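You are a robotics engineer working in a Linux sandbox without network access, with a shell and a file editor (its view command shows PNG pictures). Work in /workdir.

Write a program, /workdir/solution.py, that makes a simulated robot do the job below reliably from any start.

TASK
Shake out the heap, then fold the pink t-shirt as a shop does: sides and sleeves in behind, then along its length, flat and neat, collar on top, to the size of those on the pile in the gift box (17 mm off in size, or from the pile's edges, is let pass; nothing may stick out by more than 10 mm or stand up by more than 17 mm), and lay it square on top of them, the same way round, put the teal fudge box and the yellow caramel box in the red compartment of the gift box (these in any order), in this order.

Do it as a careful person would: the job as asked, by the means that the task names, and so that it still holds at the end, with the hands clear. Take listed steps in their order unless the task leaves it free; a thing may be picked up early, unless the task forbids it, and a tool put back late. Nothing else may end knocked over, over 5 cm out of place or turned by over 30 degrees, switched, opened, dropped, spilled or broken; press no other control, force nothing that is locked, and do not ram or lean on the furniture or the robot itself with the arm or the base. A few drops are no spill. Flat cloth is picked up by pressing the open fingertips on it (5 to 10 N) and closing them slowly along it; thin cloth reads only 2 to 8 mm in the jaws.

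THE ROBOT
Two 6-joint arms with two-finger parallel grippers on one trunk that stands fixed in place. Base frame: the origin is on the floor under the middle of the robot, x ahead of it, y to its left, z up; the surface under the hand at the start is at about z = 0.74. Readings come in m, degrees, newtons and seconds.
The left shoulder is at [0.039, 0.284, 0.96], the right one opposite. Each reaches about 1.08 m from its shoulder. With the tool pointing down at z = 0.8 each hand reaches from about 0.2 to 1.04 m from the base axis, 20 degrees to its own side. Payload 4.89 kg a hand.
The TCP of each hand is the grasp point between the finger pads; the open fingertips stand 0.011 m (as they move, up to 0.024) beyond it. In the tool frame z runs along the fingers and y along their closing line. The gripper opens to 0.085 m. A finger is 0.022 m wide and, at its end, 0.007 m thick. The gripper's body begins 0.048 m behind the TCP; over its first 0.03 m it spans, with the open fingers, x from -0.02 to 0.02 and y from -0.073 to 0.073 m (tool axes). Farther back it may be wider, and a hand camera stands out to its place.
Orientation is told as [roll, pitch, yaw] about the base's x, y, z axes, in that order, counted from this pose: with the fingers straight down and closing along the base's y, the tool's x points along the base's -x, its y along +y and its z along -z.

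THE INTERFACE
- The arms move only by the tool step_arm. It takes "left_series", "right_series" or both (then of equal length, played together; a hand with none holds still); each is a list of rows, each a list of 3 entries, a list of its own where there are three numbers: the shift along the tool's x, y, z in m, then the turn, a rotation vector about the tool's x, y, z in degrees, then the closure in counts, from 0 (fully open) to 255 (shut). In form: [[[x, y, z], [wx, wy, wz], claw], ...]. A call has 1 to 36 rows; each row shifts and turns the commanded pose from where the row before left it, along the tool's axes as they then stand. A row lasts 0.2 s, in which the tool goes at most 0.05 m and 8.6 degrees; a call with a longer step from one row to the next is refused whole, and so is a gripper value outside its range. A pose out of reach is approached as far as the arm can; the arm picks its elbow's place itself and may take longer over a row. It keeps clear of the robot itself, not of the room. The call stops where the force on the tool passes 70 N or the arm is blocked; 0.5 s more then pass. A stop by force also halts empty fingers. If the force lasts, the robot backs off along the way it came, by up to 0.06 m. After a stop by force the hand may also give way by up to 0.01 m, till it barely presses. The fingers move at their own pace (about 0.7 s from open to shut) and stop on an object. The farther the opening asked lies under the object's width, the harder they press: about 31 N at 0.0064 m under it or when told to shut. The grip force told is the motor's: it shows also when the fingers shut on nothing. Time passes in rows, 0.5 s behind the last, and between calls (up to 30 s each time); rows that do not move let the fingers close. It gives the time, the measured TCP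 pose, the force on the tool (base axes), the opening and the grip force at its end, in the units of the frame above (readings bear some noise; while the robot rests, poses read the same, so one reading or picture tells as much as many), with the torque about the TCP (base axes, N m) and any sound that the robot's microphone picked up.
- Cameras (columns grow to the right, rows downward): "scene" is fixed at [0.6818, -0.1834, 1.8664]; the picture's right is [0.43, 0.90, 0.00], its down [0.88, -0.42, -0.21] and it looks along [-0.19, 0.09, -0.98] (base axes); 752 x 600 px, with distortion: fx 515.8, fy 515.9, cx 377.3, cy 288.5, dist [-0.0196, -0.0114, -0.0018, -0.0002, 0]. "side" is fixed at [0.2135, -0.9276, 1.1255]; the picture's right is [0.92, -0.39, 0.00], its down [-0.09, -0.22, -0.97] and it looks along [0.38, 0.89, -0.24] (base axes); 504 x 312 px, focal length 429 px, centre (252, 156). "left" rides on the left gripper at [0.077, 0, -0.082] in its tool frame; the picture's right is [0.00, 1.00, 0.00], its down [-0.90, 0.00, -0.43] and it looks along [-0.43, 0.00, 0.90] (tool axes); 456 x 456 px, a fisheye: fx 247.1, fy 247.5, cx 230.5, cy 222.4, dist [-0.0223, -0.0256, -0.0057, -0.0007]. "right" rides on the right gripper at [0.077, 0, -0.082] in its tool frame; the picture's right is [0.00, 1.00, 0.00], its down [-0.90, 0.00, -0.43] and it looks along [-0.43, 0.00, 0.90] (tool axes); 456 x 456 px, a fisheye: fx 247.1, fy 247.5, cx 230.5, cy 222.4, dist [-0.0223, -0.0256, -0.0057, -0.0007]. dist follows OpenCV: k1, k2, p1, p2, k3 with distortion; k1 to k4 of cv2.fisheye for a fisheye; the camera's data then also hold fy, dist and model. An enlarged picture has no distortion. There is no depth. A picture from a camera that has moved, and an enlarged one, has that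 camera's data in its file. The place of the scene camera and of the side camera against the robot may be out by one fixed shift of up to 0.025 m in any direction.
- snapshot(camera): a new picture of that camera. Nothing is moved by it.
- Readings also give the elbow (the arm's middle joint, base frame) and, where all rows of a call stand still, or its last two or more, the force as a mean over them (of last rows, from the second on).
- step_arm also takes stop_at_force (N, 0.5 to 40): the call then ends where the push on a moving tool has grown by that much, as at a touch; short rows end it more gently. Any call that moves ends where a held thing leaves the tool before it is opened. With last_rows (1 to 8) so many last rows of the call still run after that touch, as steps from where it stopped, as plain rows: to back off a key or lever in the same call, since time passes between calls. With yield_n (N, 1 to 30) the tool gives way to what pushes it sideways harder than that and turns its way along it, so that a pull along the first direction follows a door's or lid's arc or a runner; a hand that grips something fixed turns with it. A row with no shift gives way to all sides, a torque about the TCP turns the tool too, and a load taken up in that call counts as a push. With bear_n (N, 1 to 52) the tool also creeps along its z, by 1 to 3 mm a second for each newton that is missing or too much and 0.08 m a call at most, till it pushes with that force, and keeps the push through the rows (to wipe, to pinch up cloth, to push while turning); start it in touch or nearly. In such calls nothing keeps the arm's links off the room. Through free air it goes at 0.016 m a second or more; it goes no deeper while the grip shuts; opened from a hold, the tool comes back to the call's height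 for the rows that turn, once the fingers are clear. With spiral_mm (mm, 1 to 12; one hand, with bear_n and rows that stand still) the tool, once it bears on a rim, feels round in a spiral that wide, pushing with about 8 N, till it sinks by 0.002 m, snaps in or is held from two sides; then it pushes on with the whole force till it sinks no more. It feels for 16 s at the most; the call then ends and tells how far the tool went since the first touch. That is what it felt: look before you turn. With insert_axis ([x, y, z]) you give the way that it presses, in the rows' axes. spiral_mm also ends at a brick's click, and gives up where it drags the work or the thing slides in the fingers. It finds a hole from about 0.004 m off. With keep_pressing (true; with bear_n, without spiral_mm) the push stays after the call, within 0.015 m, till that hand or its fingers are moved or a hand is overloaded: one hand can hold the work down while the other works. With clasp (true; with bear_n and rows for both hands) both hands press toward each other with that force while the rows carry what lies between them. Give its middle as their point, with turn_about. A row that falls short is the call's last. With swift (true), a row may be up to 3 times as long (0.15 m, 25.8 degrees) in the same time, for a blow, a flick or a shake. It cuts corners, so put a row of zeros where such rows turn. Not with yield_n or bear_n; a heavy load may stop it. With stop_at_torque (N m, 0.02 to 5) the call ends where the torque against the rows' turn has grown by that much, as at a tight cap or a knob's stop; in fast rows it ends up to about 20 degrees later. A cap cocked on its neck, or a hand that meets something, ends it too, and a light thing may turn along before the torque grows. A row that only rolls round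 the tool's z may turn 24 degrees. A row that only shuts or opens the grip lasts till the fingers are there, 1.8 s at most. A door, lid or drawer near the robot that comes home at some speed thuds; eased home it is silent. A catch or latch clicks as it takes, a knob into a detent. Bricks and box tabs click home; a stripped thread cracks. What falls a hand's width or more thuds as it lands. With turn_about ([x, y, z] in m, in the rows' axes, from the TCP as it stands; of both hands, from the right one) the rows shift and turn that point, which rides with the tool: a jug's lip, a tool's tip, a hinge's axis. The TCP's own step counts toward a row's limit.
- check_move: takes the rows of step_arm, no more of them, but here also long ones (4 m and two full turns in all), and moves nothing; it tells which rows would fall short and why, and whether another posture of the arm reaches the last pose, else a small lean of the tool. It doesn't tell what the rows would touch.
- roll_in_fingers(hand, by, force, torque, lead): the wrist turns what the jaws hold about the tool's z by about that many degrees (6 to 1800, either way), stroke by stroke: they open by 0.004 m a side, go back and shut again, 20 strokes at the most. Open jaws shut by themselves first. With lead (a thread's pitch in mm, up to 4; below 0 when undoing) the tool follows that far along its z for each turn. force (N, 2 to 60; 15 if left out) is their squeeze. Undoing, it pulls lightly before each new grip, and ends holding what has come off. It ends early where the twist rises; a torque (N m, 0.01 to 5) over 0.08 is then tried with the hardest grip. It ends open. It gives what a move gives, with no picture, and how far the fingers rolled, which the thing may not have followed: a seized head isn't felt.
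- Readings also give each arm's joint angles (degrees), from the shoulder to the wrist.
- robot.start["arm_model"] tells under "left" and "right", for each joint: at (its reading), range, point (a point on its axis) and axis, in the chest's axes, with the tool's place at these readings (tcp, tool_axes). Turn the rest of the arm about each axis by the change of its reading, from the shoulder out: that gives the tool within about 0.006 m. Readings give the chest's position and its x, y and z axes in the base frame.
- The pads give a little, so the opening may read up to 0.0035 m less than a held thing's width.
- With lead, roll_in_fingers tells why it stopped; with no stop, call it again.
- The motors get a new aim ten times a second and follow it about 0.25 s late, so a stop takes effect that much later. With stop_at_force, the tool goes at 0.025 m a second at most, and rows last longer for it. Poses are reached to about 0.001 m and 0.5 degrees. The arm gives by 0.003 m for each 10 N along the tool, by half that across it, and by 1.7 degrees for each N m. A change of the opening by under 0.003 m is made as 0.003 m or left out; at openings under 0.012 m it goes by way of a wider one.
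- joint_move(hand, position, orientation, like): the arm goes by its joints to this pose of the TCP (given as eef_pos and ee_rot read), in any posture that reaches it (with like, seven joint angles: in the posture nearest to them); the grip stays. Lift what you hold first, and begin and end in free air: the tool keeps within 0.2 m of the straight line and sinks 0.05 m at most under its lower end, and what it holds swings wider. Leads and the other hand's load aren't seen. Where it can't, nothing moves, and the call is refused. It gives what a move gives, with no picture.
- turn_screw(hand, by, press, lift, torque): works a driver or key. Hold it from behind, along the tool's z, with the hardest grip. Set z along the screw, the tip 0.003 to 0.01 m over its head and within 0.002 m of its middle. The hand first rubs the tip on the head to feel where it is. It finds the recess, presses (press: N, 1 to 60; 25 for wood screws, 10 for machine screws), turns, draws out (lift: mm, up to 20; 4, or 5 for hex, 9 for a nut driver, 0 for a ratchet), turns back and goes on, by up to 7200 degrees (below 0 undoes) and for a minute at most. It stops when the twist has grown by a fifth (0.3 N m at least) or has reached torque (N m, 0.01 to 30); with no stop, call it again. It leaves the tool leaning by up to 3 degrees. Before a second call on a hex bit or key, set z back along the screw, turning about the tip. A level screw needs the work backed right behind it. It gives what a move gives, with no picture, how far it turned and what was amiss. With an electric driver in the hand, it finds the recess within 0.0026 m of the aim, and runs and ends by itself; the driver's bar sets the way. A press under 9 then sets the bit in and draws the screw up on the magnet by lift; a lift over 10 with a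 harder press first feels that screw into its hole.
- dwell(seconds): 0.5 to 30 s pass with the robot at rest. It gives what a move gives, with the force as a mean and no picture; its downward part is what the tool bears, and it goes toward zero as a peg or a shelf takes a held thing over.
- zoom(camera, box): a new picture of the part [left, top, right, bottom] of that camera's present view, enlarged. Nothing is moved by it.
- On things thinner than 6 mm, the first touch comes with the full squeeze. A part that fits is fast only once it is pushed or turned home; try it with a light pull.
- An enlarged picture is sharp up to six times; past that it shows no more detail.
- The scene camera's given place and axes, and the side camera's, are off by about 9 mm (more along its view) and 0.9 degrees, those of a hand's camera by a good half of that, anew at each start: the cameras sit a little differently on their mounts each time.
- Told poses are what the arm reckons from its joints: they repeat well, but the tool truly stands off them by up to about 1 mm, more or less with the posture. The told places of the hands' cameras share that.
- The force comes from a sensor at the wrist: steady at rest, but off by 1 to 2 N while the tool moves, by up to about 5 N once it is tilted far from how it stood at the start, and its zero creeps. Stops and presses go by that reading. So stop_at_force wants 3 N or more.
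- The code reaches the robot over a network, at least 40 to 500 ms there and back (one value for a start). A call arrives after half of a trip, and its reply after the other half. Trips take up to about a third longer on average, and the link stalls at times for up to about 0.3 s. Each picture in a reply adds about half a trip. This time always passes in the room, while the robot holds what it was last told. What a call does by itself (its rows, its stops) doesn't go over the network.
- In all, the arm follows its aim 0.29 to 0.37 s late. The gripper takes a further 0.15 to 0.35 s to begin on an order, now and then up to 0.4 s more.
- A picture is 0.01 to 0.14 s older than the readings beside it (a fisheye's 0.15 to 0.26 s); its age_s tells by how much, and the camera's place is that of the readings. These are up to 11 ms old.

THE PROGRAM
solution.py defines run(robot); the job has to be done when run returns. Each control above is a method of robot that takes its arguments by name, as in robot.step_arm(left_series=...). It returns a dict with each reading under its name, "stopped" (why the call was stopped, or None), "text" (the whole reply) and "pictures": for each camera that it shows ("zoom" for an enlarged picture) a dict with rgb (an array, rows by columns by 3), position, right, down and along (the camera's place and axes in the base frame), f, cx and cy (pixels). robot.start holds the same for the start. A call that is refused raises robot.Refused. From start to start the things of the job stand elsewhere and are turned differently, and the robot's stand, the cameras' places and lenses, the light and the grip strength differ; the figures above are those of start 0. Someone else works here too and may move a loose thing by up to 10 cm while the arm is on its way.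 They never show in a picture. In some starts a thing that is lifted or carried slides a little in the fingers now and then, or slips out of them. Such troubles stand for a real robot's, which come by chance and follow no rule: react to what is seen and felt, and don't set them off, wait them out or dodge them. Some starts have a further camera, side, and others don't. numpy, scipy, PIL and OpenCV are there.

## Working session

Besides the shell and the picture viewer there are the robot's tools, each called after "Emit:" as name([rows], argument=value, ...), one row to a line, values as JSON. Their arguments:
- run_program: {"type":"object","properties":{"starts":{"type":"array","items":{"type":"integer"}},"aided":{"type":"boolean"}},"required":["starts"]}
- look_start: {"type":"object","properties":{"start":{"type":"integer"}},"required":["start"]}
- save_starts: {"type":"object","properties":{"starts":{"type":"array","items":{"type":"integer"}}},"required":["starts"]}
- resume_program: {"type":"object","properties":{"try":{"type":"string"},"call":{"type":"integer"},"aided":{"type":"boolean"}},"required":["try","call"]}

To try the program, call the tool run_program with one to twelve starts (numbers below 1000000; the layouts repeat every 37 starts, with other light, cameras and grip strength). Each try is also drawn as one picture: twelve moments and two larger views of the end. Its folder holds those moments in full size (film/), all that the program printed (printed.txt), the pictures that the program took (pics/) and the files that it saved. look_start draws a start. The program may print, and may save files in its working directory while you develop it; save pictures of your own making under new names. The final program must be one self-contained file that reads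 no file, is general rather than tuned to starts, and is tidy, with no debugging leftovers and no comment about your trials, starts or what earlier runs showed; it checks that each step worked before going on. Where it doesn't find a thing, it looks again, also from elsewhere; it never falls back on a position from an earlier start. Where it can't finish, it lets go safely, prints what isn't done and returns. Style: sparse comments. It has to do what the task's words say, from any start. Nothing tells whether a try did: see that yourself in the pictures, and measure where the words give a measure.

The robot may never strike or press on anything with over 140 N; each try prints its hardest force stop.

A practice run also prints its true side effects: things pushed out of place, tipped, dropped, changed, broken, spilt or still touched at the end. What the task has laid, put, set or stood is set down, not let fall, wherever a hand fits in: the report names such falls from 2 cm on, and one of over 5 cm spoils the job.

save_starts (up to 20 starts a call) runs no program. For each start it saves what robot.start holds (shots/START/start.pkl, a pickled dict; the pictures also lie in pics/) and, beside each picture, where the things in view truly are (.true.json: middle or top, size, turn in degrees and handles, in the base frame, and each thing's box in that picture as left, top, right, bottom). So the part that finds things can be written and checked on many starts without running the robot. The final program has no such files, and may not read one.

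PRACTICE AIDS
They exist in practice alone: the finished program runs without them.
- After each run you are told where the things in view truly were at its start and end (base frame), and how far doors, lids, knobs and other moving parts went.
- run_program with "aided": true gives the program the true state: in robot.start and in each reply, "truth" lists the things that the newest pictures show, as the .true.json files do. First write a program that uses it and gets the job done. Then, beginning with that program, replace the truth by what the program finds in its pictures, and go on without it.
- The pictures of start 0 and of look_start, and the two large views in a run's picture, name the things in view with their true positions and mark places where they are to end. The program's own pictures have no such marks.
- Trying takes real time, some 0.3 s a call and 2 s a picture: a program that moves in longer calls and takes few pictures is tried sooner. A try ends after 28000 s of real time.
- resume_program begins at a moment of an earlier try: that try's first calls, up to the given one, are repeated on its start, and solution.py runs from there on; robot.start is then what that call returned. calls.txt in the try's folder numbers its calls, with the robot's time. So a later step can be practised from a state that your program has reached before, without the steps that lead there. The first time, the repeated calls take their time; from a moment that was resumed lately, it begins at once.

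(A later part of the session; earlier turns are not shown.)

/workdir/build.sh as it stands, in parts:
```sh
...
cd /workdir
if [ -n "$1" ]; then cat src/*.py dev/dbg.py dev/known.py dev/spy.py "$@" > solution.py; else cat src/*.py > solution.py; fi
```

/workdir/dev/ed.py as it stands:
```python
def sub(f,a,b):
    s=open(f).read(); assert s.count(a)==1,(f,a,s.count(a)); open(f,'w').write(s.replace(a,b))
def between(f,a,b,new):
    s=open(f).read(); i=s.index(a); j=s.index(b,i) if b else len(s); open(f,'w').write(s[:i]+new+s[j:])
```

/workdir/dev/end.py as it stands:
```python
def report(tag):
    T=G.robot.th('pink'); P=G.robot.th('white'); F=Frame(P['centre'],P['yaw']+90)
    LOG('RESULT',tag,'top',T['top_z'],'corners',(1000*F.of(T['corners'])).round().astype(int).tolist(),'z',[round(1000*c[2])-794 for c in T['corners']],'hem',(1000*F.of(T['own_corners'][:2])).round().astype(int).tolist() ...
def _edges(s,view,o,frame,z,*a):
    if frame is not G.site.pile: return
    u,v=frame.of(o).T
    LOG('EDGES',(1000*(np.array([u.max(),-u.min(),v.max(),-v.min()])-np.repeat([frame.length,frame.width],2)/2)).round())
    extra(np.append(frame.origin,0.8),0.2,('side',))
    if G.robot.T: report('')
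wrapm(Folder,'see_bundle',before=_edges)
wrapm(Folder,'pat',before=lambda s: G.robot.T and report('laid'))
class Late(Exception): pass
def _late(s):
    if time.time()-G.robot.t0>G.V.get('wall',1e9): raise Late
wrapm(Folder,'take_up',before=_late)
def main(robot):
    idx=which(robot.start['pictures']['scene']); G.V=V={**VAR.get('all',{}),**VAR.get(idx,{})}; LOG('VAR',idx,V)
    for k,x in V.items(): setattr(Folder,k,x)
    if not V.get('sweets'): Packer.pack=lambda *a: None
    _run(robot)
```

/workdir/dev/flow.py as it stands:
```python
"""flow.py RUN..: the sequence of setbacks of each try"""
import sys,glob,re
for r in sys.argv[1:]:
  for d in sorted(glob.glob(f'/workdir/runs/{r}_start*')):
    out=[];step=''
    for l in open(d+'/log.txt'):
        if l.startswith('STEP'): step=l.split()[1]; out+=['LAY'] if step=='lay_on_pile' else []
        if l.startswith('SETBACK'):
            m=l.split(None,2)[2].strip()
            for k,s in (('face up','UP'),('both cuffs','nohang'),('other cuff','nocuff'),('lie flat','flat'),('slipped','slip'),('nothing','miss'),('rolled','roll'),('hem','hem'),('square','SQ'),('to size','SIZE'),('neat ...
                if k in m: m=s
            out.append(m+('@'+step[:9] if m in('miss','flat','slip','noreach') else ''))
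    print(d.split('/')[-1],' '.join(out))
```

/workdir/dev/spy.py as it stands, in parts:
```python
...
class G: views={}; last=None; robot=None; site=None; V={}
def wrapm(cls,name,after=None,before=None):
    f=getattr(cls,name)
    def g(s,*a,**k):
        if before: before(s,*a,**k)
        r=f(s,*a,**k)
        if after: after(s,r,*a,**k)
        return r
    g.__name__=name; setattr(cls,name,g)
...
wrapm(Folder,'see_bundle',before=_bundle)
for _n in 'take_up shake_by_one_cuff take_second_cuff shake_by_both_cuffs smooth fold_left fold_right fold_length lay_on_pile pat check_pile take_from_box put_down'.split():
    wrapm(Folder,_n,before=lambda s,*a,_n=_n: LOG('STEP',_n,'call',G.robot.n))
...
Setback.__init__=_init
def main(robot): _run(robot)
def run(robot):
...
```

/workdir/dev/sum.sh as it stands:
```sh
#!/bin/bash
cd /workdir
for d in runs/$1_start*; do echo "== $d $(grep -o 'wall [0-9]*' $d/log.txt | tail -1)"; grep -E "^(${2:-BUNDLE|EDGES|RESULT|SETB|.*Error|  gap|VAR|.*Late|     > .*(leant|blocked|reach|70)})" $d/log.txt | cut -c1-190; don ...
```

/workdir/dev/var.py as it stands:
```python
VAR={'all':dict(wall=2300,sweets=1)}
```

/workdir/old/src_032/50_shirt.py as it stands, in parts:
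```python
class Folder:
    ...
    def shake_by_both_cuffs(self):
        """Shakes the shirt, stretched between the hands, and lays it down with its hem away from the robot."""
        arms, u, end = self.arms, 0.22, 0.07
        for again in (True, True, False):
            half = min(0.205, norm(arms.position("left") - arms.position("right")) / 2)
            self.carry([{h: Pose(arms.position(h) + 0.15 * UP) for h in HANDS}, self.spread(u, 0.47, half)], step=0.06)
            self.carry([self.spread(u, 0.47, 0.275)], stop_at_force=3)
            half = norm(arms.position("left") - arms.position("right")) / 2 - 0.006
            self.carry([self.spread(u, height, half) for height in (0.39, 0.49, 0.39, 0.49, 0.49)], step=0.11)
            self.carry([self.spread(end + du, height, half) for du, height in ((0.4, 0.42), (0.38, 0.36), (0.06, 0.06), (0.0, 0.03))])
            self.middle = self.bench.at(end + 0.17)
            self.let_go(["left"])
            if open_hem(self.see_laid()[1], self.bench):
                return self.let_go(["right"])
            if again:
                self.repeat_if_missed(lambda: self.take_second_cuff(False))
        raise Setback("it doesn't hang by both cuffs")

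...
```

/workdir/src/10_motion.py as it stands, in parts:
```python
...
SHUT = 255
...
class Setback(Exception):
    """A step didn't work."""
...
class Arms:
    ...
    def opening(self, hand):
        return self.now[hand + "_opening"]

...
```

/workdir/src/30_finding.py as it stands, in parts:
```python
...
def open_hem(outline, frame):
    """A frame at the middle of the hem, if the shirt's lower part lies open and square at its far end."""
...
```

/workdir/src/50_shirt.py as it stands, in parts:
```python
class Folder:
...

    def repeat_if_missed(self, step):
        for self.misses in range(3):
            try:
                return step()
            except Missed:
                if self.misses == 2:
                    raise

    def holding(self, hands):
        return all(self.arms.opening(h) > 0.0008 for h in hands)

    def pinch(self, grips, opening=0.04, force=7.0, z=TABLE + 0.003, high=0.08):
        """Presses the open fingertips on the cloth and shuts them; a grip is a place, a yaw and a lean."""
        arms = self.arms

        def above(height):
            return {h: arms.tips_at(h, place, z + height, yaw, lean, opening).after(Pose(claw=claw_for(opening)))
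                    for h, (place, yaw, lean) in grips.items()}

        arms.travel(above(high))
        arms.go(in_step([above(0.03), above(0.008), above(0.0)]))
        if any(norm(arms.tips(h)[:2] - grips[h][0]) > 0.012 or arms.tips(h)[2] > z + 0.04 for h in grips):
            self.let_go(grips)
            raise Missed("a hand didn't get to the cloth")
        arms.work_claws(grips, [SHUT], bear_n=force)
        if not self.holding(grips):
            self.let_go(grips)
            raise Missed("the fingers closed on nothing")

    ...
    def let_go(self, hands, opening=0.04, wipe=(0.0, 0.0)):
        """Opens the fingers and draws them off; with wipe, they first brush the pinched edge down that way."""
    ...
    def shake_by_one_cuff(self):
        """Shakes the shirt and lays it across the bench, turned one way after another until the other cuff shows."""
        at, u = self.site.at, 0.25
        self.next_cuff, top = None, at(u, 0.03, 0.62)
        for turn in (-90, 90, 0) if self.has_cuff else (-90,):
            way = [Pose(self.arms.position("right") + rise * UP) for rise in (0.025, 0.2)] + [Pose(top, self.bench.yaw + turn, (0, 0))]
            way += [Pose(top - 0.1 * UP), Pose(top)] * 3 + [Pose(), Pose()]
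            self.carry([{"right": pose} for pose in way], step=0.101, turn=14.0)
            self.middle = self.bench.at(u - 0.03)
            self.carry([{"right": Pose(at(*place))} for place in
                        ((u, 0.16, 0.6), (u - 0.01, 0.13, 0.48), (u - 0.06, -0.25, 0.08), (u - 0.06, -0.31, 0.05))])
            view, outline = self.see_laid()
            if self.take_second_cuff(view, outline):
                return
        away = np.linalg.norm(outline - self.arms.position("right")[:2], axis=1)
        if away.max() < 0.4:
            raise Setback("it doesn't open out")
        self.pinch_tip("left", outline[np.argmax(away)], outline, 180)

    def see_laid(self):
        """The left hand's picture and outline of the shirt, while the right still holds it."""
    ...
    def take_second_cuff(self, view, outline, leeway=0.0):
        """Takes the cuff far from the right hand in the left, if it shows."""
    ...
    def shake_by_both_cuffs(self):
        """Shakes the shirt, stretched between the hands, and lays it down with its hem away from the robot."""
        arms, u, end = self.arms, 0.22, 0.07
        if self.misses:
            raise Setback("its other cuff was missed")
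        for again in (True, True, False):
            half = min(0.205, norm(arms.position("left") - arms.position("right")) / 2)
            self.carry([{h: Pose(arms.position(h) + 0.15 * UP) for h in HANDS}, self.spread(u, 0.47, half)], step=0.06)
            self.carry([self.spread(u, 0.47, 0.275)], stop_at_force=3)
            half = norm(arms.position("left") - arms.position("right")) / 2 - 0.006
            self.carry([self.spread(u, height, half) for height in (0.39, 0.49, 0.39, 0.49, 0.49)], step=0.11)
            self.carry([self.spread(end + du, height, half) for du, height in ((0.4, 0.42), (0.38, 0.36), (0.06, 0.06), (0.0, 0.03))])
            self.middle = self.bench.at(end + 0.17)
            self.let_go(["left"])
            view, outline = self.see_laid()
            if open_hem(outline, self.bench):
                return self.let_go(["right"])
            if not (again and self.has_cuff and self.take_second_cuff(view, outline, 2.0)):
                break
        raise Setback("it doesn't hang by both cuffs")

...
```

```bash
cd /workdir && python3 - <<'E'
exec(open('dev/ed.py').read())
f='src/50_shirt.py'
between(f,"    def repeat_if_missed","    def pinch(self",'''    def repeat_if_missed(self, step):
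        for misses in range(3):
            self.misses = misses
            try:
                return step()
            except Missed as missed:
                why = str(missed)
        raise Setback(why)

    def holding(self, hands):
        return all(self.arms.claw[h] == SHUT and self.arms.opening(h) > 0.0008 for h in hands)

''')
sub(f,'''        if self.misses:
            raise Setback("its other cuff was missed")
''','')
sub(f,'''            view, outline = self.see_laid()
            if open_hem(outline, self.bench):
                return self.let_go(["right"])
            if not (again and self.has_cuff and self.take_second_cuff(view, outline, 2.0)):
''','''            if open_hem(self.see_laid()[1], self.bench):
                return self.let_go(["right"])
            if not (again and self.has_cuff and self.repeat_if_missed(lambda: self.take_second_cuff(*self.see_laid(), 2.0))):
''')
sub('dev/spy.py',"take_from_box put_down","take_from_box draw_nearer put_down")
sub('dev/end.py',"def main(robot):","""def _redo(s,r):
    if G.V.get('redo'): G.V['redo']-=1; raise Setback('FORCED')
wrapm(Folder,'check_pile',after=_redo)
def main(robot):""")
E
echo "VAR={'all':dict(wall=2300,sweets=0,redo=1)}" > dev/var.py; ./build.sh dev/end.py dev/var.py; cat dev/dry.py | head -50; timeout 500 python3 dev/dry.py 0 15 2>&1 | tail -8 | cut -c1-200
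```

```text
"""dry run of solution.py with a kinematic robot and made-up outlines"""
import sys,os,numpy as np
sys.path.insert(0,'/workdir/dev')
from fake import Fake,FLAT,STRIP,sym,poly
os.makedirs('/tmp/fk',exist_ok=True); os.chdir('/tmp/fk')
for i in sys.argv[1:]:
    g={}; exec(open('/workdir/solution.py').read(),g); R=Fake(int(i)); R.start.setdefault('truth',[])
    T={t['name']:t for t in R.start['truth']}; Frame=g['Frame']; P=T.get('folded white t-shirt')
    import json,glob
    for f in glob.glob(f'/workdir/shots/{i}/pics/*.true.json'):
        for t in json.load(open(f))['things']: T.setdefault(t['name'],t)
    R.start['truth']=list(T.values()); P=T['folded white t-shirt']; pile=Frame(P['centre'],P['yaw']+90,.229,.189); comp=Frame(pile.at(-.163),P['yaw']+180,.242,.056)
    g['find_box']=lambda *a:(pile,comp); g['refind_compartment']=lambda *a: comp; g['find_table_edge']=lambda *a: None; g['shift_between']=lambda *a: None
    def who():
        f=sys._getframe(); n=[]
        while f: n.append(f.f_code.co_name); f=f.f_back
        return n
    def cloth(view,around,*a,**k):
        n=who(); S=g['G'].site
        if S is None or 'take_up' in n: return poly([(.1,.1),(.1,-.1),(-.1,-.1),(-.1,.1)])+T['pink t-shirt']['centre'][:2]
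        B=S.bench
        if 'check_pile' in n: q=STRIP*(.53,1)*(-1,1)-(.113,0); B=pile
        elif 'take_second_cuff' in n: q=poly([(.2,-.3),(.3,0),(.3,.17),(.15,0)])
        elif 'shake_by_both_cuffs' in n or 'smooth' in n: q=FLAT+(0.4,0)
        elif 'fold_left' in n: q=FLAT+(S.hem_line+.02,0)
        elif 'fold_right' in n: q=FLAT+(S.hem_line+.02,0); q[:,1]=np.minimum(q[:,1],.092)
        elif 'fold_length' in n: q=STRIP+(S.hem_line+.02,0)
        else: q=STRIP*(.53,1)+(S.hem_line-.02,0)
        return B.at(q[:,:1],q[:,1:])
    g['find_cloth']=cloth; g['print_area']=lambda *a: 0.004 if 'see_bundle' in who() else 0.0
    g['Packer'].pack=lambda *a: None
    g['run'](R); t=open('log.txt').read()
    print(i,'calls',g['G'].robot.n,'t',round(R.t),[l for l in t.split('\n') if l.startswith(('SETB','  gap'))][:6],t.split('STEP ')[-1].split('\n')[0])
Shaking the shirt out again: FORCED.
0 calls 172 t 374 ['SETBACK Setback FORCED'] check_pile call 166
Shaking the shirt out again: FORCED.
15 calls 174 t 378 ['SETBACK Setback FORCED'] check_pile call 168
```

Emit:
run_program(starts=[52,39,47,51,55,42,81,77,43,45,90,91], aided=true)

```text
start 52: the program ran to its end; ended at 437 s after 173 calls; force stops 0; side effects: none; picture: runs/033_start52/film.png
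truly, at the start (base frame, m): pink t-shirt middle [0.993, -0.368, 0.772], its own corners (two of the hem, then the upper outer ends) [[0.976, -0.445, 0.741], [0.988, -0.373, 0.741], [1.101, -0.347, 0.741], [0.904, -0.4, 0.741]], the middle of its top edge [1.037, -0.293, 0.745], 21% lying open; teal fudge box middle [0.626, 0.322, 0.76], turned -94.0 degrees; red compartment of the gift box top [0.701, 0.257, 0.752], turned -94.0 degrees; yellow caramel box middle [0.618, 0.202, 0.76], turned -94.0 degrees; present board middle [0.804, 0.25, 0.744], turned -94.0 degrees; folded white t-shirt middle [0.863, 0.245, 0.783], turned -93.0 degrees; brown gift box middle [0.836, 0.248, 0.762], turned -94.0 degrees; folded red t-shirt middle [0.869, 0.243, 0.762], turned -94.0 degrees
truly, at the end (base frame, m): pink t-shirt middle [0.699, -0.135, 0.747], its own corners (two of the hem, then the upper outer ends) [[0.633, -0.401, 0.741], [0.853, -0.233, 0.753], [0.731, 0.081, 0.745], [0.842, -0.161, 0.745]], the middle of its top edge [0.69, 0.041, 0.742], 51% lying open; teal fudge box middle [0.626, 0.322, 0.76], turned -94.0 degrees; red compartment of the gift box top [0.7, 0.257, 0.752], turned -94.0 degrees; yellow caramel box middle [0.618, 0.202, 0.76], turned -94.0 degrees; folded white t-shirt middle [0.863, 0.245, 0.783], turned -93.0 degrees; folded red t-shirt middle [0.869, 0.243, 0.762], turned -94.0 degrees; brown gift box middle [0.836, 0.248, 0.762], turned -94.0 degrees; present board middle [0.804, 0.25, 0.744], turned -94.0 degrees
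Shaking the shirt out again: it isn't folded to size.
Shaking the shirt out again: it lay in the gift box.
Shaking the shirt out again: it doesn't hang by both cuffs.
Shaking the shirt out again: it doesn't hang by both cuffs.

start 39: the program ran to its end; ended at 475 s after 196 calls; force stops 0; side effects: none; picture: runs/033_start39/film.png
truly, at the start (base frame, m): pink t-shirt middle [0.613, -0.433, 0.772], its own corners (two of the hem, then the upper outer ends) [[0.562, -0.493, 0.741], [0.606, -0.435, 0.741], [0.719, -0.466, 0.741], [0.52, -0.419, 0.741]], the middle of its top edge [0.688, -0.388, 0.745], 21% lying open; teal fudge box middle [0.905, 0.309, 0.76], turned -132.0 degrees; red compartment of the gift box top [0.923, 0.212, 0.752], turned -132.0 degrees; yellow caramel box middle [0.825, 0.22, 0.76], turned -132.0 degrees
truly, at the end (base frame, m): pink t-shirt middle [1.033, 0.12, 0.809], its own corners (two of the hem, then the upper outer ends) [[1.047, 0.165, 0.795], [1.018, 0.06, 0.795], [1.031, 0.051, 0.808], [1.08, 0.126, 0.804]], the middle of its top edge [1.117, 0.056, 0.795], 26% lying open; teal fudge box middle [0.905, 0.309, 0.76], turned -132.0 degrees; red compartment of the gift box top [0.924, 0.212, 0.752], turned -132.0 degrees; yellow caramel box middle [0.825, 0.22, 0.76], turned -132.0 degrees; folded white t-shirt middle [1.045, 0.103, 0.783], turned -131.0 degrees; present board middle [1.001, 0.143, 0.744], turned -132.0 degrees; brown gift box middle [1.025, 0.122, 0.762], turned -132.0 degrees; folded red t-shirt middle [1.053, 0.099, 0.762], turned -132.0 degrees
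Shaking the shirt out again: it isn't folded to size.
Shaking the shirt out again: it doesn't open out.
Shaking the shirt out again: it isn't folded neatly.

start 47: the program ran to its end; ended at 402 s after 153 calls; force stops 0; side effects: none; picture: runs/033_start47/film.png
truly, at the start (base frame, m): pink t-shirt middle [0.557, -0.312, 0.772], its own corners (two of the hem, then the upper outer ends) [[0.517, -0.381, 0.741], [0.55, -0.316, 0.741], [0.666, -0.326, 0.741], [0.462, -0.315, 0.741]], the middle of its top edge [0.622, -0.255, 0.745], 21% lying open; teal fudge box middle [0.841, 0.407, 0.76], turned 8.0 degrees; red compartment of the gift box top [0.848, 0.286, 0.752], turned -132.0 degrees; yellow caramel box middle [0.749, 0.293, 0.76], turned -132.0 degrees; present board middle [0.925, 0.217, 0.744], turned -132.0 degrees; brown gift box middle [0.949, 0.195, 0.762], turned -132.0 degrees; folded white t-shirt middle [0.969, 0.176, 0.783], turned -131.0 degrees; folded red t-shirt middle [0.977, 0.172, 0.762], turned -132.0 degrees
truly, at the end (base frame, m): pink t-shirt middle [0.574, -0.166, 0.745], its own corners (two of the hem, then the upper outer ends) [[0.485, 0.101, 0.743], [0.627, -0.124, 0.741], [0.464, -0.429, 0.751], [0.771, -0.045, 0.745]], the middle of its top edge [0.684, -0.295, 0.742], 68% lying open; teal fudge box middle [0.841, 0.407, 0.76], turned 8.0 degrees; red compartment of the gift box top [0.848, 0.286, 0.752], turned -132.0 degrees; yellow caramel box middle [0.749, 0.293, 0.76], turned -132.0 degrees; folded white t-shirt middle [0.969, 0.176, 0.783], turned -131.0 degrees; folded red t-shirt middle [0.977, 0.172, 0.762], turned -132.0 degrees; brown gift box middle [0.949, 0.195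, 0.762], turned -132.0 degrees; present board middle [0.925, 0.217, 0.744], turned -132.0 degrees
Shaking the shirt out again: an arm was stopped.
Shaking the shirt out again: it doesn't hang by both cuffs.
Shaking the shirt out again: it lies face up.
Shaking the shirt out again: an arm was stopped.
Shaking the shirt out again: it doesn't hang by both cuffs.
Shaking the shirt out again: it doesn't hang by both cuffs.

start 51: the program ran to its end; ended at 961 s after 553 calls; force stops 0; side effects: none; picture: runs/033_start51/film.png
truly, at the start (base frame, m): pink t-shirt middle [0.652, -0.422, 0.772], its own corners (two of the hem, then the upper outer ends) [[0.676, -0.498, 0.741], [0.65, -0.43, 0.741], [0.736, -0.351, 0.741], [0.591, -0.494, 0.741]], the middle of its top edge [0.654, -0.336, 0.745], 21% lying open; teal fudge box middle [0.265, 0.289, 0.76], turned -26.0 degrees; red compartment of the gift box top [0.351, 0.235, 0.752], turned -94.0 degrees; yellow caramel box middle [0.258, 0.193, 0.76], turned 6.0 degrees; folded white t-shirt middle [0.514, 0.222, 0.783], turned -94.0 degrees; folded red t-shirt middle [0.52, 0.219, 0.762], turned -94.0 degrees; brown gift box middle [0.487, 0.225, 0.762], turned -94.0 degrees; present board middle [0.454, 0.228, 0.744], turned -94.0 degrees
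truly, at the end (base frame, m): pink t-shirt middle [0.505, 0.229, 0.805], its own corners (two of the hem, then the upper outer ends) [[0.584, 0.276, 0.8], [0.574, 0.201, 0.802], [0.525, 0.195, 0.805], [0.555, 0.182, 0.814]], the middle of its top edge [0.621, 0.219, 0.795], 29% lying open; teal fudge box middle [0.265, 0.289, 0.76], turned -26.0 degrees; red compartment of the gift box top [0.351, 0.235, 0.752], turned -94.0 degrees; yellow caramel box middle [0.258, 0.193, 0.76], turned 6.0 degrees; folded white t-shirt middle [0.514, 0.222, 0.783], turned -94.0 degrees; folded red t-shirt middle [0.52, 0.219, 0.762], turned -94.0 degrees; brown gift box middle [0.487, 0.225, 0.762], turned -94.0 degrees; present board middle [0.454, 0.228, 0.744], turned -94.0 degrees; red checked napkin middle [0.643, 0.663, 0.76], its own corners [[0.538, 0.686, 0.741], [0.593, 0.612, 0.741], [0.604, 0.583, 0.741], [0.755, 0.733, 0.741]], 26% lying open
Shaking the shirt out again: it isn't folded to size.
Shaking the shirt out again: a hand didn't get to the cloth.
Shaking the shirt out again: a hand didn't get to the cloth.
Shaking the shirt out again: a hand didn't get to the cloth.
Shaking the shirt out again: a hand didn't get to the cloth.
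Shaking the shirt out again: a hand didn't get to the cloth.
Shaking the shirt out again: a hand didn't get to the cloth.
Shaking the shirt out again: a hand didn't get to the cloth.
Shaking the shirt out again: a hand didn't get to the cloth.
Shaking the shirt out again: a hand didn't get to the cloth.
Shaking the shirt out again: a hand didn't get to the cloth.
Shaking the shirt out again: a hand didn't get to the cloth.
Shaking the shirt out again: a hand didn't get to the cloth.
Shaking the shirt out again: a hand didn't get to the cloth.
Shaking the shirt out again: a hand didn't get to the cloth.
Shaking the shirt out again: a hand didn't get to the cloth.
Shaking the shirt out again: a hand didn't get to the cloth.

start 55: the program ran to its end; ended at 950 s after 541 calls; force stops 6, the hardest at 70 N; side effects: none; picture: runs/033_start55/film.png
truly, at the start (base frame, m): pink t-shirt middle [0.756, -0.368, 0.772], its own corners (two of the hem, then the upper outer ends) [[0.774, -0.445, 0.741], [0.754, -0.375, 0.741], [0.845, -0.302, 0.741], [0.69, -0.435, 0.741]], the middle of its top edge [0.764, -0.281, 0.745], 20% lying open; teal fudge box middle [0.376, 0.347, 0.76], turned -94.0 degrees; red compartment of the gift box top [0.45, 0.282, 0.752], turned -94.0 degrees; yellow caramel box middle [0.367, 0.228, 0.76], turned -94.0 degrees; folded white t-shirt middle [0.612, 0.269, 0.783], turned -94.0 degrees; folded red t-shirt middle [0.618, 0.266, 0.762], turned -95.0 degrees; brown gift box middle [0.585, 0.272, 0.762], turned -94.0 degrees; present board middle [0.553, 0.274, 0.744], turned -94.0 degrees; red checked napkin middle [0.743, 0.663, 0.76], its own corners [[0.638, 0.686, 0.741], [0.693, 0.612, 0.741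], [0.704, 0.583, 0.741], [0.855, 0.733, 0.741]], 26% lying open
truly, at the end (base frame, m): pink t-shirt middle [0.603, 0.266, 0.806], its own corners (two of the hem, then the upper outer ends) [[0.657, 0.294, 0.81], [0.671, 0.228, 0.799], [0.608, 0.234, 0.804], [0.648, 0.208, 0.809]], the middle of its top edge [0.723, 0.269, 0.795], 28% lying open; teal fudge box middle [0.376, 0.347, 0.76], turned -94.0 degrees; red compartment of the gift box top [0.45, 0.282, 0.752], turned -94.0 degrees; yellow caramel box middle [0.367, 0.228, 0.76], turned -94.0 degrees; folded white t-shirt middle [0.612, 0.269, 0.783], turned -94.0 degrees; folded red t-shirt middle [0.618, 0.266, 0.762], turned -95.0 degrees; brown gift box middle [0.585, 0.272, 0.762], turned -94.0 degrees; present board middle [0.553, 0.274, 0.744], turned -94.0 degrees; red checked napkin middle [0.743, 0.663, 0.76], its own corners [[0.638, 0.686, 0.741], [0.693, 0.612, 0.741], [0.704, 0.583, 0.741], [0.855, 0.733, 0.741]], 26% lying open
Shaking the shirt out again: FORCED.
Shaking the shirt out again: a hand didn't get to the cloth.
Shaking the shirt out again: a hand didn't get to the cloth.
Shaking the shirt out again: a hand didn't get to the cloth.
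Shaking the shirt out again: a hand didn't get to the cloth.
Shaking the shirt out again: a hand didn't get to the cloth.
Shaking the shirt out again: a hand didn't get to the cloth.
Shaking the shirt out again: a hand didn't get to the cloth.
Shaking the shirt out again: a hand didn't get to the cloth.
Shaking the shirt out again: a hand didn't get to the cloth.
Shaking the shirt out again: a hand didn't get to the cloth.
Shaking the shirt out again: a hand didn't get to the cloth.
Shaking the shirt out again: a hand didn't get to the cloth.
Shaking the shirt out again: a hand didn't get to the cloth.
Shaking the shirt out again: a hand didn't get to the cloth.
Shaking the shirt out again: a hand didn't get to the cloth.
Shaking the shirt out again: a hand didn't get to the cloth.

start 42: the program ran to its end; ended at 951 s after 573 calls; force stops 1, the hardest at 70 N; side effects: none; picture: runs/033_start42/film.png
truly, at the start (base frame, m): pink t-shirt middle [0.696, -0.319, 0.772], its own corners (two of the hem, then the upper outer ends) [[0.73, -0.391, 0.741], [0.696, -0.327, 0.741], [0.769, -0.237, 0.741], [0.646, -0.399, 0.741]], the middle of its top edge [0.686, -0.233, 0.745], 21% lying open; teal fudge box middle [0.335, 0.33, 0.76], turned -97.0 degrees; red compartment of the gift box top [0.406, 0.26, 0.752], turned -97.0 degrees; yellow caramel box middle [0.32, 0.254, 0.76], turned -177.0 degrees; folded white t-shirt middle [0.567, 0.239, 0.783], turned -97.0 degrees; folded red t-shirt middle [0.573, 0.233, 0.762], turned -97.0 degrees; brown gift box middle [0.541, 0.244, 0.762], turned -97.0 degrees; present board middle [0.508, 0.248, 0.744], turned -97.0 degrees
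truly, at the end (base frame, m): pink t-shirt middle [0.555, 0.246, 0.806], its own corners (two of the hem, then the upper outer ends) [[0.626, 0.262, 0.802], [0.605, 0.213, 0.801], [0.563, 0.212, 0.805], [0.591, 0.223, 0.813]], the middle of its top edge [0.676, 0.233, 0.795], 29% lying open; teal fudge box middle [0.335, 0.33, 0.76], turned -97.0 degrees; red compartment of the gift box top [0.406, 0.26, 0.752], turned -97.0 degrees; yellow caramel box middle [0.32, 0.254, 0.76], turned -177.0 degrees; folded white t-shirt middle [0.567, 0.239, 0.783], turned -97.0 degrees; folded red t-shirt middle [0.573, 0.233, 0.762], turned -97.0 degrees; brown gift box middle [0.541, 0.244, 0.762], turned -97.0 degrees; present board middle [0.508, 0.248, 0.744], turned -97.0 degrees
Shaking the shirt out again: it isn't folded to size.
Shaking the shirt out again: a hand didn't get to the cloth.
Shaking the shirt out again: a hand didn't get to the cloth.
Shaking the shirt out again: a hand didn't get to the cloth.
Shaking the shirt out again: a hand didn't get to the cloth.
Shaking the shirt out again: a hand didn't get to the cloth.
Shaking the shirt out again: a hand didn't get to the cloth.
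Shaking the shirt out again: a hand didn't get to the cloth.
Shaking the shirt out again: a hand didn't get to the cloth.
Shaking the shirt out again: a hand didn't get to the cloth.
Shaking the shirt out again: a hand didn't get to the cloth.
Shaking the shirt out again: a hand didn't get to the cloth.
Shaking the shirt out again: a hand didn't get to the cloth.
Shaking the shirt out again: a hand didn't get to the cloth.
Shaking the shirt out again: a hand didn't get to the cloth.
Shaking the shirt out again: a hand didn't get to the cloth.
Shaking the shirt out again: a hand didn't get to the cloth.

start 81: the program ran to its end; ended at 399 s after 183 calls; force stops 0; side effects: none; picture: runs/033_start81/film.png
truly, at the start (base frame, m): pink t-shirt middle [0.742, -0.312, 0.772], its own corners (two of the hem, then the upper outer ends) [[0.726, -0.389, 0.741], [0.737, -0.317, 0.741], [0.85, -0.29, 0.741], [0.653, -0.345, 0.741]], the middle of its top edge [0.785, -0.237, 0.745], 21% lying open; teal fudge box middle [0.383, 0.39, 0.76], turned -93.0 degrees; red compartment of the gift box top [0.459, 0.327, 0.752], turned -93.0 degrees; yellow caramel box middle [0.378, 0.27, 0.76], turned -93.0 degrees; folded white t-shirt middle [0.622, 0.318, 0.783], turned -92.0 degrees; folded red t-shirt middle [0.628, 0.317, 0.762], turned -93.0 degrees; brown gift box middle [0.595, 0.321, 0.762], turned -93.0 degrees; present board middle [0.562, 0.322, 0.744], turned -93.0 degrees
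truly, at the end (base frame, m): pink t-shirt middle [0.473, -0.083, 0.749], its own corners (two of the hem, then the upper outer ends) [[0.425, 0.154, 0.748], [0.428, 0.143, 0.756], [0.535, -0.149, 0.746], [0.645, -0.117, 0.744]], the middle of its top edge [0.457, -0.296, 0.742], 45% lying open; teal fudge box middle [0.383, 0.39, 0.76], turned -93.0 degrees; red compartment of the gift box top [0.459, 0.327, 0.752], turned -93.0 degrees; yellow caramel box middle [0.378, 0.27, 0.76], turned -93.0 degrees; folded white t-shirt middle [0.622, 0.318, 0.783], turned -92.0 degrees; folded red t-shirt middle [0.628, 0.317, 0.762], turned -93.0 degrees; brown gift box middle [0.595, 0.321, 0.762], turned -93.0 degrees; present board middle [0.562, 0.322, 0.744], turned -93.0 degrees
Shaking the shirt out again: it doesn't hang by both cuffs.
Shaking the shirt out again: it doesn't hang by both cuffs.
Shaking the shirt out again: it doesn't hang by both cuffs.
Shaking the shirt out again: it doesn't hang by both cuffs.
Shaking the shirt out again: an arm was stopped.
Shaking the shirt out again: it doesn't hang by both cuffs.
Shaking the shirt out again: it doesn't hang by both cuffs.

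start 77: the program ran to its end; ended at 458 s after 187 calls; force stops 0; side effects: none; picture: runs/033_start77/film.png
truly, at the start (base frame, m): pink t-shirt middle [0.744, -0.4, 0.772], its own corners (two of the hem, then the upper outer ends) [[0.751, -0.479, 0.741], [0.74, -0.407, 0.741], [0.841, -0.348, 0.741], [0.668, -0.458, 0.741]], the middle of its top edge [0.764, -0.316, 0.745], 20% lying open; teal fudge box middle [0.373, 0.288, 0.76], turned -81.0 degrees; red compartment of the gift box top [0.46, 0.241, 0.752], turned -81.0 degrees; yellow caramel box middle [0.392, 0.169, 0.76], turned -81.0 degrees; folded white t-shirt middle [0.621, 0.266, 0.783], turned -80.0 degrees; brown gift box middle [0.594, 0.263, 0.762], turned -81.0 degrees; folded red t-shirt middle [0.629, 0.273, 0.762], turned -81.0 degrees; present board middle [0.562, 0.258, 0.744], turned -81.0 degrees
truly, at the end (base frame, m): pink t-shirt middle [0.501, -0.225, 0.747], its own corners (two of the hem, then the upper outer ends) [[0.522, -0.194, 0.741], [0.418, 0.031, 0.75], [0.681, -0.092, 0.741], [0.4, -0.473, 0.753]], the middle of its top edge [0.612, -0.344, 0.742], 60% lying open; teal fudge box middle [0.373, 0.288, 0.76], turned -81.0 degrees; red compartment of the gift box top [0.46, 0.241, 0.752], turned -81.0 degrees; yellow caramel box middle [0.392, 0.169, 0.76], turned -81.0 degrees; folded white t-shirt middle [0.621, 0.266, 0.783], turned -80.0 degrees; folded red t-shirt middle [0.629, 0.273, 0.762], turned -81.0 degrees; brown gift box middle [0.594, 0.263, 0.762], turned -81.0 degrees; present board middle [0.562, 0.258, 0.744], turned -81.0 degrees
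Shaking the shirt out again: an arm was stopped.
Shaking the shirt out again: it doesn't hang by both cuffs.
Shaking the shirt out again: it lies face up.
Shaking the shirt out again: an arm was stopped.
Shaking the shirt out again: it doesn't hang by both cuffs.
Shaking the shirt out again: an arm was stopped.
Shaking the shirt out again: an arm was stopped.
Shaking the shirt out again: it doesn't hang by both cuffs.

start 43: the program ran to its end; ended at 426 s after 178 calls; force stops 0; side effects: none; picture: runs/033_start43/film.png
truly, at the start (base frame, m): pink t-shirt middle [0.787, -0.467, 0.772], its own corners (two of the hem, then the upper outer ends) [[0.776, -0.546, 0.741], [0.782, -0.473, 0.741], [0.893, -0.437, 0.741], [0.701, -0.506, 0.741]], the middle of its top edge [0.825, -0.389, 0.745], 20% lying open; teal fudge box middle [0.423, 0.257, 0.76], turned -87.0 degrees; red compartment of the gift box top [0.505, 0.201, 0.752], turned -87.0 degrees; yellow caramel box middle [0.429, 0.137, 0.76], turned -87.0 degrees; folded white t-shirt middle [0.668, 0.208, 0.783], turned -87.0 degrees; folded red t-shirt middle [0.676, 0.211, 0.762], turned -87.0 degrees; brown gift box middle [0.64, 0.208, 0.762], turned -87.0 degrees; present board middle [0.608, 0.206, 0.744], turned -87.0 degrees
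truly, at the end (base frame, m): pink t-shirt middle [0.53, -0.26, 0.747], its own corners (two of the hem, then the upper outer ends) [[0.573, -0.197, 0.749], [0.42, -0.01, 0.748], [0.72, -0.141, 0.749], [0.431, -0.487, 0.748]], the middle of its top edge [0.633, -0.386, 0.742], 64% lying open; teal fudge box middle [0.423, 0.257, 0.76], turned -87.0 degrees; red compartment of the gift box top [0.505, 0.201, 0.752], turned -87.0 degrees; yellow caramel box middle [0.429, 0.137, 0.76], turned -87.0 degrees; folded white t-shirt middle [0.668, 0.208, 0.783], turned -87.0 degrees; folded red t-shirt middle [0.676, 0.211, 0.762], turned -87.0 degrees; brown gift box middle [0.64, 0.208, 0.762], turned -87.0 degrees; present board middle [0.608, 0.206, 0.744], turned -87.0 degrees
Shaking the shirt out again: something sticks out of the folded sides.
Shaking the shirt out again: it doesn't hang by both cuffs.
Shaking the shirt out again: it doesn't hang by both cuffs.
Shaking the shirt out again: an arm was stopped.
Shaking the shirt out again: it doesn't hang by both cuffs.
Shaking the shirt out again: it doesn't hang by both cuffs.

start 45: the program ran to its end; ended at 1000 s after 541 calls; force stops 0; side effects: none; picture: runs/033_start45/film.png
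truly, at the start (base frame, m): pink t-shirt middle [0.854, -0.403, 0.772], its own corners (two of the hem, then the upper outer ends) [[0.889, -0.474, 0.741], [0.854, -0.41, 0.741], [0.926, -0.319, 0.741], [0.805, -0.483, 0.741]], the middle of its top edge [0.843, -0.317, 0.745], 20% lying open; teal fudge box middle [0.463, 0.277, 0.76], turned -88.0 degrees; red compartment of the gift box top [0.544, 0.219, 0.752], turned -88.0 degrees; yellow caramel box middle [0.467, 0.157, 0.76], turned -88.0 degrees; folded white t-shirt middle [0.707, 0.222, 0.783], turned -88.0 degrees; present board middle [0.647, 0.222, 0.744], turned -88.0 degrees; brown gift box middle [0.679, 0.223, 0.762], turned -88.0 degrees; folded red t-shirt middle [0.715, 0.224, 0.762], turned -89.0 degrees
truly, at the end (base frame, m): pink t-shirt middle [0.696, 0.223, 0.805], its own corners (two of the hem, then the upper outer ends) [[0.806, 0.253, 0.804], [0.786, 0.199, 0.802], [0.7, 0.165, 0.803], [0.733, 0.193, 0.81]], the middle of its top edge [0.797, 0.248, 0.808], 27% lying open; teal fudge box middle [0.463, 0.277, 0.76], turned -88.0 degrees; red compartment of the gift box top [0.544, 0.219, 0.752], turned -88.0 degrees; yellow caramel box middle [0.467, 0.157, 0.76], turned -88.0 degrees; folded white t-shirt middle [0.707, 0.222, 0.783], turned -88.0 degrees; folded red t-shirt middle [0.715, 0.224, 0.762], turned -89.0 degrees; brown gift box middle [0.679, 0.223, 0.762], turned -88.0 degrees; present board middle [0.647, 0.222, 0.744], turned -88.0 degrees
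Shaking the shirt out again: it isn't folded neatly.
Shaking the shirt out again: a hand didn't get to the cloth.
Shaking the shirt out again: a hand didn't get to the cloth.
Shaking the shirt out again: a hand didn't get to the cloth.
Shaking the shirt out again: a hand didn't get to the cloth.
Shaking the shirt out again: a hand didn't get to the cloth.
Shaking the shirt out again: a hand didn't get to the cloth.
Shaking the shirt out again: a hand didn't get to the cloth.
Shaking the shirt out again: a hand didn't get to the cloth.
Shaking the shirt out again: a hand didn't get to the cloth.
Shaking the shirt out again: a hand didn't get to the cloth.
Shaking the shirt out again: a hand didn't get to the cloth.
Shaking the shirt out again: a hand didn't get to the cloth.
Shaking the shirt out again: a hand didn't get to the cloth.
Shaking the shirt out again: a hand didn't get to the cloth.
Shaking the shirt out again: a hand didn't get to the cloth.
Shaking the shirt out again: a hand didn't get to the cloth.

start 90: the program ran to its end; ended at 993 s after 520 calls; force stops 3, the hardest at 70 N; side effects: none; picture: runs/033_start90/film.png
truly, at the start (base frame, m): pink t-shirt middle [0.73, -0.449, 0.772], its own corners (two of the hem, then the upper outer ends) [[0.705, -0.524, 0.741], [0.725, -0.454, 0.741], [0.84, -0.44, 0.741], [0.639, -0.471, 0.741]], the middle of its top edge [0.783, -0.38, 0.745], 21% lying open; teal fudge box middle [0.313, 0.26, 0.76], turned 109.0 degrees; red compartment of the gift box top [0.401, 0.18, 0.752], turned -90.0 degrees; yellow caramel box middle [0.323, 0.12, 0.76], turned -90.0 degrees; folded white t-shirt middle [0.565, 0.179, 0.783], turned -90.0 degrees; folded red t-shirt middle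 [0.571, 0.179, 0.762], turned -90.0 degrees; brown gift box middle [0.537, 0.18, 0.762], turned -90.0 degrees; present board middle [0.505, 0.18, 0.744], turned -90.0 degrees
truly, at the end (base frame, m): pink t-shirt middle [0.558, 0.18, 0.806], its own corners (two of the hem, then the upper outer ends) [[0.629, 0.23, 0.805], [0.646, 0.162, 0.801], [0.578, 0.123, 0.805], [0.61, 0.14, 0.819]], the middle of its top edge [0.669, 0.194, 0.795], 27% lying open; teal fudge box middle [0.313, 0.26, 0.76], turned 109.0 degrees; red compartment of the gift box top [0.402, 0.18, 0.752], turned -90.0 degrees; yellow caramel box middle [0.323, 0.12, 0.76], turned -90.0 degrees; folded white t-shirt middle [0.565, 0.179, 0.783], turned -90.0 degrees; folded red t-shirt middle [0.571, 0.179, 0.762], turned -90.0 degrees; brown gift box middle [0.538, 0.18, 0.762], turned -90.0 degrees; present board middle [0.505, 0.18, 0.744], turned -90.0 degrees; red checked napkin middle [0.693, 0.613, 0.76], its own corners [[0.588, 0.636, 0.741], [0.643, 0.562, 0.741], [0.654, 0.533, 0.741], [0.805, 0.683, 0.741]], 26% lying open
Shaking the shirt out again: FORCED.
Shaking the shirt out again: a hand didn't get to the cloth.
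Shaking the shirt out again: a hand didn't get to the cloth.
Shaking the shirt out again: a hand didn't get to the cloth.
Shaking the shirt out again: a hand didn't get to the cloth.
Shaking the shirt out again: a hand didn't get to the cloth.
Shaking the shirt out again: a hand didn't get to the cloth.
Shaking the shirt out again: a hand didn't get to the cloth.
Shaking the shirt out again: a hand didn't get to the cloth.
Shaking the shirt out again: a hand didn't get to the cloth.
Shaking the shirt out again: a hand didn't get to the cloth.
Shaking the shirt out again: a hand didn't get to the cloth.
Shaking the shirt out again: a hand didn't get to the cloth.
Shaking the shirt out again: a hand didn't get to the cloth.
Shaking the shirt out again: a hand didn't get to the cloth.
Shaking the shirt out again: a hand didn't get to the cloth.

start 91: the program ran to its end; ended at 391 s after 169 calls; force stops 0; side effects: none; picture: runs/033_start91/film.png
truly, at the start (base frame, m): pink t-shirt middle [0.871, -0.382, 0.772], its own corners (two of the hem, then the upper outer ends) [[0.892, -0.458, 0.741], [0.869, -0.389, 0.741], [0.958, -0.313, 0.741], [0.807, -0.451, 0.741]], the middle of its top edge [0.877, -0.295, 0.745], 21% lying open; teal fudge box middle [0.472, 0.328, 0.76], turned -93.0 degrees; red compartment of the gift box top [0.548, 0.264, 0.752], turned -93.0 degrees; yellow caramel box middle [0.467, 0.208, 0.76], turned -93.0 degrees; folded white t-shirt middle [0.711, 0.256, 0.783], turned -92.0 degrees; present board middle [0.651, 0.26, 0.744], turned -93.0 degrees; brown gift box middle [0.684, 0.258, 0.762], turned -93.0 degrees; folded red t-shirt middle [0.717, 0.254, 0.762], turned -93.0 degrees
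truly, at the end (base frame, m): pink t-shirt middle [0.646, -0.134, 0.744], its own corners (two of the hem, then the upper outer ends) [[0.871, -0.297, 0.742], [0.873, 0.014, 0.75], [0.542, 0.1, 0.747], [0.504, -0.306, 0.741]], the middle of its top edge [0.444, -0.134, 0.742], 95% lying open; teal fudge box middle [0.472, 0.328, 0.76], turned -93.0 degrees; red compartment of the gift box top [0.548, 0.264, 0.752], turned -93.0 degrees; yellow caramel box middle [0.467, 0.208, 0.76], turned -93.0 degrees; folded white t-shirt middle [0.711, 0.256, 0.783], turned -92.0 degrees; present board middle [0.651, 0.26, 0.744], turned -93.0 degrees; brown gift box middle [0.684, 0.258, 0.762], turned -93.0 degrees; folded red t-shirt middle [0.717, 0.254, 0.762], turned -93.0 degrees
Shaking the shirt out again: it doesn't hang by both cuffs.
Shaking the shirt out again: it doesn't hang by both cuffs.
Shaking the shirt out again: it doesn't hang by both cuffs.
Shaking the shirt out again: it doesn't hang by both cuffs.
Shaking the shirt out again: it doesn't hang by both cuffs.
Shaking the shirt out again: it lies face up.
```

```bash
cd /workdir && python3 dev/flow.py 033 | sed 's/\(noreach@take_from \)\+/NR* /g; s/a hand didn.t get to the cloth//g' | cut -c1-250; dev/sum.sh 033 'BUNDLE|EDGES|RESULT  ' | cut -c1-200; grep -A14 -m1 "STEP take_from_box" runs/033_start42/log.txt | cut -c1-200;  grep -B3 -A1 -m2 "70 N" runs/033_start55/log.txt | cut -c1-260
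```

```text
033_start39 LAY SIZE it lay in the gift box it doesn't open out LAY NEAT
033_start42 LAY SIZE NR* noreach@take_from
033_start43 stick nohang nohang an arm was stopped nohang nohang
033_start45 LAY NEAT NR* noreach@take_from
033_start47 an arm was stopped nohang UP an arm was stopped nohang nohang
033_start51 LAY SIZE NR* noreach@take_from
033_start52 its cuff was out of reach LAY SIZE miss@take_from miss@take_from it lay in the gift box it lay in the gift box nohang nohang
033_start55 LAY FORCED NR* noreach@take_from
033_start77 an arm was stopped nohang UP an arm was stopped nohang an arm was stopped an arm was stopped nohang
033_start81 nohang miss@take_up nohang nohang nohang an arm was stopped nohang nohang
033_start90 LAY FORCED NR* noreach@take_from
033_start91 nohang nohang nohang nohang nohang UP
== runs/033_start39 wall 2723
BUNDLE (0.7218,-0.1882) yaw 3.9 size 0.2235 x 0.1750 out 0.0064 print 0.0022 vs pile [-0.0439 -0.4344] 45.6
EDGES [-3. -7. 14.  1.]
RESULT  top 0.83 corners [[-106, 91], [-111, -74], [91, -91], [92, 97]] z [8, 9, 14, 9] hem [[-19, 34], [40, -23]] neck [98.  9.]
BUNDLE (1.0493,0.1108) yaw -42.0 size 0.2168 x 0.2033 out 0.0102 print 0.0035 vs pile [0.002  0.0067] -0.3
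BUNDLE (0.7265,-0.2041) yaw 2.5 size 0.2196 x 0.1919 out 0.0168 print 0.0019 vs pile [-0.0305 -0.4429] 44.1
EDGES [-15. -21.  11.   3.]
RESULT  top 0.835 corners [[-110, 82], [-108, -70], [82, -97], [83, 98]] z [19, 15, 8, 10] hem [[-39, 48], [8, -50]] neck [85. 12.]
BUNDLE (1.0427,0.1074) yaw -36.6 size 0.1953 x 0.2068 out 0.0151 print 0.0036 vs pile [-0.0008 -0.    ] 5.0
== runs/033_start42 wall 2316
BUNDLE (0.7199,-0.1586) yaw -0.4 size 0.1978 x 0.1725 out 0.0022 print 0.0032 vs pile [ 0.2002 -0.3784] 6.5
EDGES [ 4.  7.  9. -3.]
RESULT  top 0.832 corners [[-116, -70], [110, -75], [97, 98], [-111, 89]] z [14, 8, 6, 17] hem [[56, 30], [41, -21]] neck [109.   7.]
BUNDLE (0.5651,0.2463) yaw -5.9 size 0.2402 x 0.1936 out 0.0080 print 0.0040 vs pile [-0.0021  0.0049] 1.0
== runs/033_start43 wall 2538
== runs/033_start45 wall 2317
BUNDLE (0.7062,-0.1899) yaw 4.1 size 0.2215 x 0.1796 out 0.0037 print 0.0038 vs pile [-0.006  -0.4115] 3.1
EDGES [-4.  2. 11.  8.]
RESULT  top 0.828 corners [[-110, 76], [-108, -78], [74, -98], [73, 109]] z [14, 3, 5, -6] hem [[100, 28], [78, -26]] neck [91. 23.]
BUNDLE (0.7024,0.2233) yaw 0.8 size 0.2268 x 0.2072 out 0.0122 print 0.0040 vs pile [-0.0027  0.0017] -0.2
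== runs/033_start47 wall 2307
== runs/033_start51 wall 2304
BUNDLE (0.6870,-0.1760) yaw 1.3 size 0.2029 x 0.1961 out 0.0191 print 0.0034 vs pile [ 0.1965 -0.3875] 4.9
EDGES [ 7.  5. 14.  0.]
RESULT  top 0.824 corners [[-114, 83], [-104, -75], [108, -80], [94, 101]] z [15, 18, 17, 1] hem [[66, 59], [61, -17]] neck [107.   4.]
BUNDLE (0.5166,0.2308) yaw -5.1 size 0.2426 x 0.2018 out 0.0058 print 0.0038 vs pile [0.0011 0.0079] -1.5
== runs/033_start52 wall 2588
BUNDLE (0.7858,-0.1575) yaw 2.9 size 0.2233 x 0.1952 out 0.0058 print 0.0034 vs pile [-0.0514 -0.4064] 6.4
EDGES [-4.  2. 17.  2.]
RESULT  top 0.827 corners [[-112, 81], [-103, -84], [78, -86], [72, 112]] z [7, 6, 6, -9] hem [[2, 44], [78, -53]] neck [90. 38.]
BUNDLE (0.8601,0.2505) yaw 0.1 size 0.2230 x 0.2091 out 0.0060 print 0.0040 vs pile [-0.0019  0.0054] 3.5
== runs/033_start55 wall 2305
BUNDLE (0.7192,-0.1143) yaw 0.2 size 0.2078 x 0.1724 out 0.0032 print 0.0036 vs pile [ 0.1299 -0.3773] 4.0
EDGES [ 4.  4. -0.  3.]
RESULT  top 0.825 corners [[-107, 82], [-112, -77], [104, -87], [100, 95]] z [12, 6, 1, 0] hem [[43, 28], [62, -37]] neck [111.   8.]
BUNDLE (0.6146,0.2701) yaw -4.5 size 0.2376 x 0.1911 out 0.0067 print 0.0040 vs pile [ 0.0005 -0.0005] -0.8
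== runs/033_start77 wall 2617
== runs/033_start81 wall 2509
== runs/033_start90 wall 2306
BUNDLE (0.6550,-0.2208) yaw 1.1 size 0.2289 x 0.1757 out 0.0067 print 0.0033 vs pile [ 0.0867 -0.4017] 0.7
EDGES [ 2. -0. 11. -4.]
RESULT  top 0.827 corners [[-111, 86], [-103, -77], [103, -88], [90, 97]] z [14, 3, 14, 14] hem [[64, 51], [81, -17]] neck [104.  15.]
BUNDLE (0.5659,0.1854) yaw 2.1 size 0.2301 x 0.1973 out 0.0087 print 0.0036 vs pile [0.0005 0.0051] 1.7
== runs/033_start91 wall 2596
STEP take_from_box call 94
  gap -0.078
[95] step_arm n=6 {'swift': True} wall 1523 t=206.2
     left [0.5873, 0.3311, 0.991] [-2.6, -1.2, -4.2] [-6.5, 14.7, 3.0] 0.0401 0.1
     > left hand out of reach, approached as far as the arm can: row 4 (row 4: the arm would meet the other arm; short by 0.036 m and 4.0 degrees)
  gap -0.074
[96] step_arm n=4 {'swift': True} wall 1525 t=207.4
     left [0.5886, 0.3297, 0.9905] [-2.8, -1.5, -4.6] [-7.5, 17.3, 3.1] 0.0401 0.0
     > left hand out of reach, approached as far as the arm can: row 2 (row 2: the arm would meet the other arm; short by 0.062 m and 6.0 degrees)
  gap -0.073
[97] step_arm n=4 {'swift': True} wall 1526 t=208.6
     left [0.5898, 0.3279, 0.9902] [-3.3, -1.7, -4.8] [-8.9, 19.8, 3.0] 0.0401 0.1
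     > left hand out of reach, approached as far as the arm can: row 2 (row 2: the arm would meet the other arm; short by 0.061 m and 6.0 degrees)
  gap -0.061
[98] step_arm n=6 {} wall 1527 t=209.6
  gap -0.023
[199] step_arm n=3 {} wall 1711 t=379.6
     left [0.5935, 0.3224, 1.0005] [-2.7, -0.8, -8.2] [0.6, 0.2, -0.8] 0.04 0.0
     > stopped in row 3 (right hand): the force on the tool passed its limit at 70 N (the readings are from after the stop); the commanded pose is now the measured one
SETBACK Missed a hand didn't get to the cloth
--
[253] step_arm n=3 {} wall 1800 t=468.7
     left [0.5947, 0.3184, 1.0125] [-3.4, -1.3, -8.6] [1.1, 1.6, -1.5] 0.0403 0.2
     > left hand out of reach, approached as far as the arm can: row 3 (row 3: the arm would meet the other arm; short by 0.01 m and 0.0 degrees)
     > stopped in row 3 (right hand): the force on the tool passed its limit at 70 N (the readings are from after the stop); the commanded pose is now the measured one
SETBACK Missed a hand didn't get to the cloth
```

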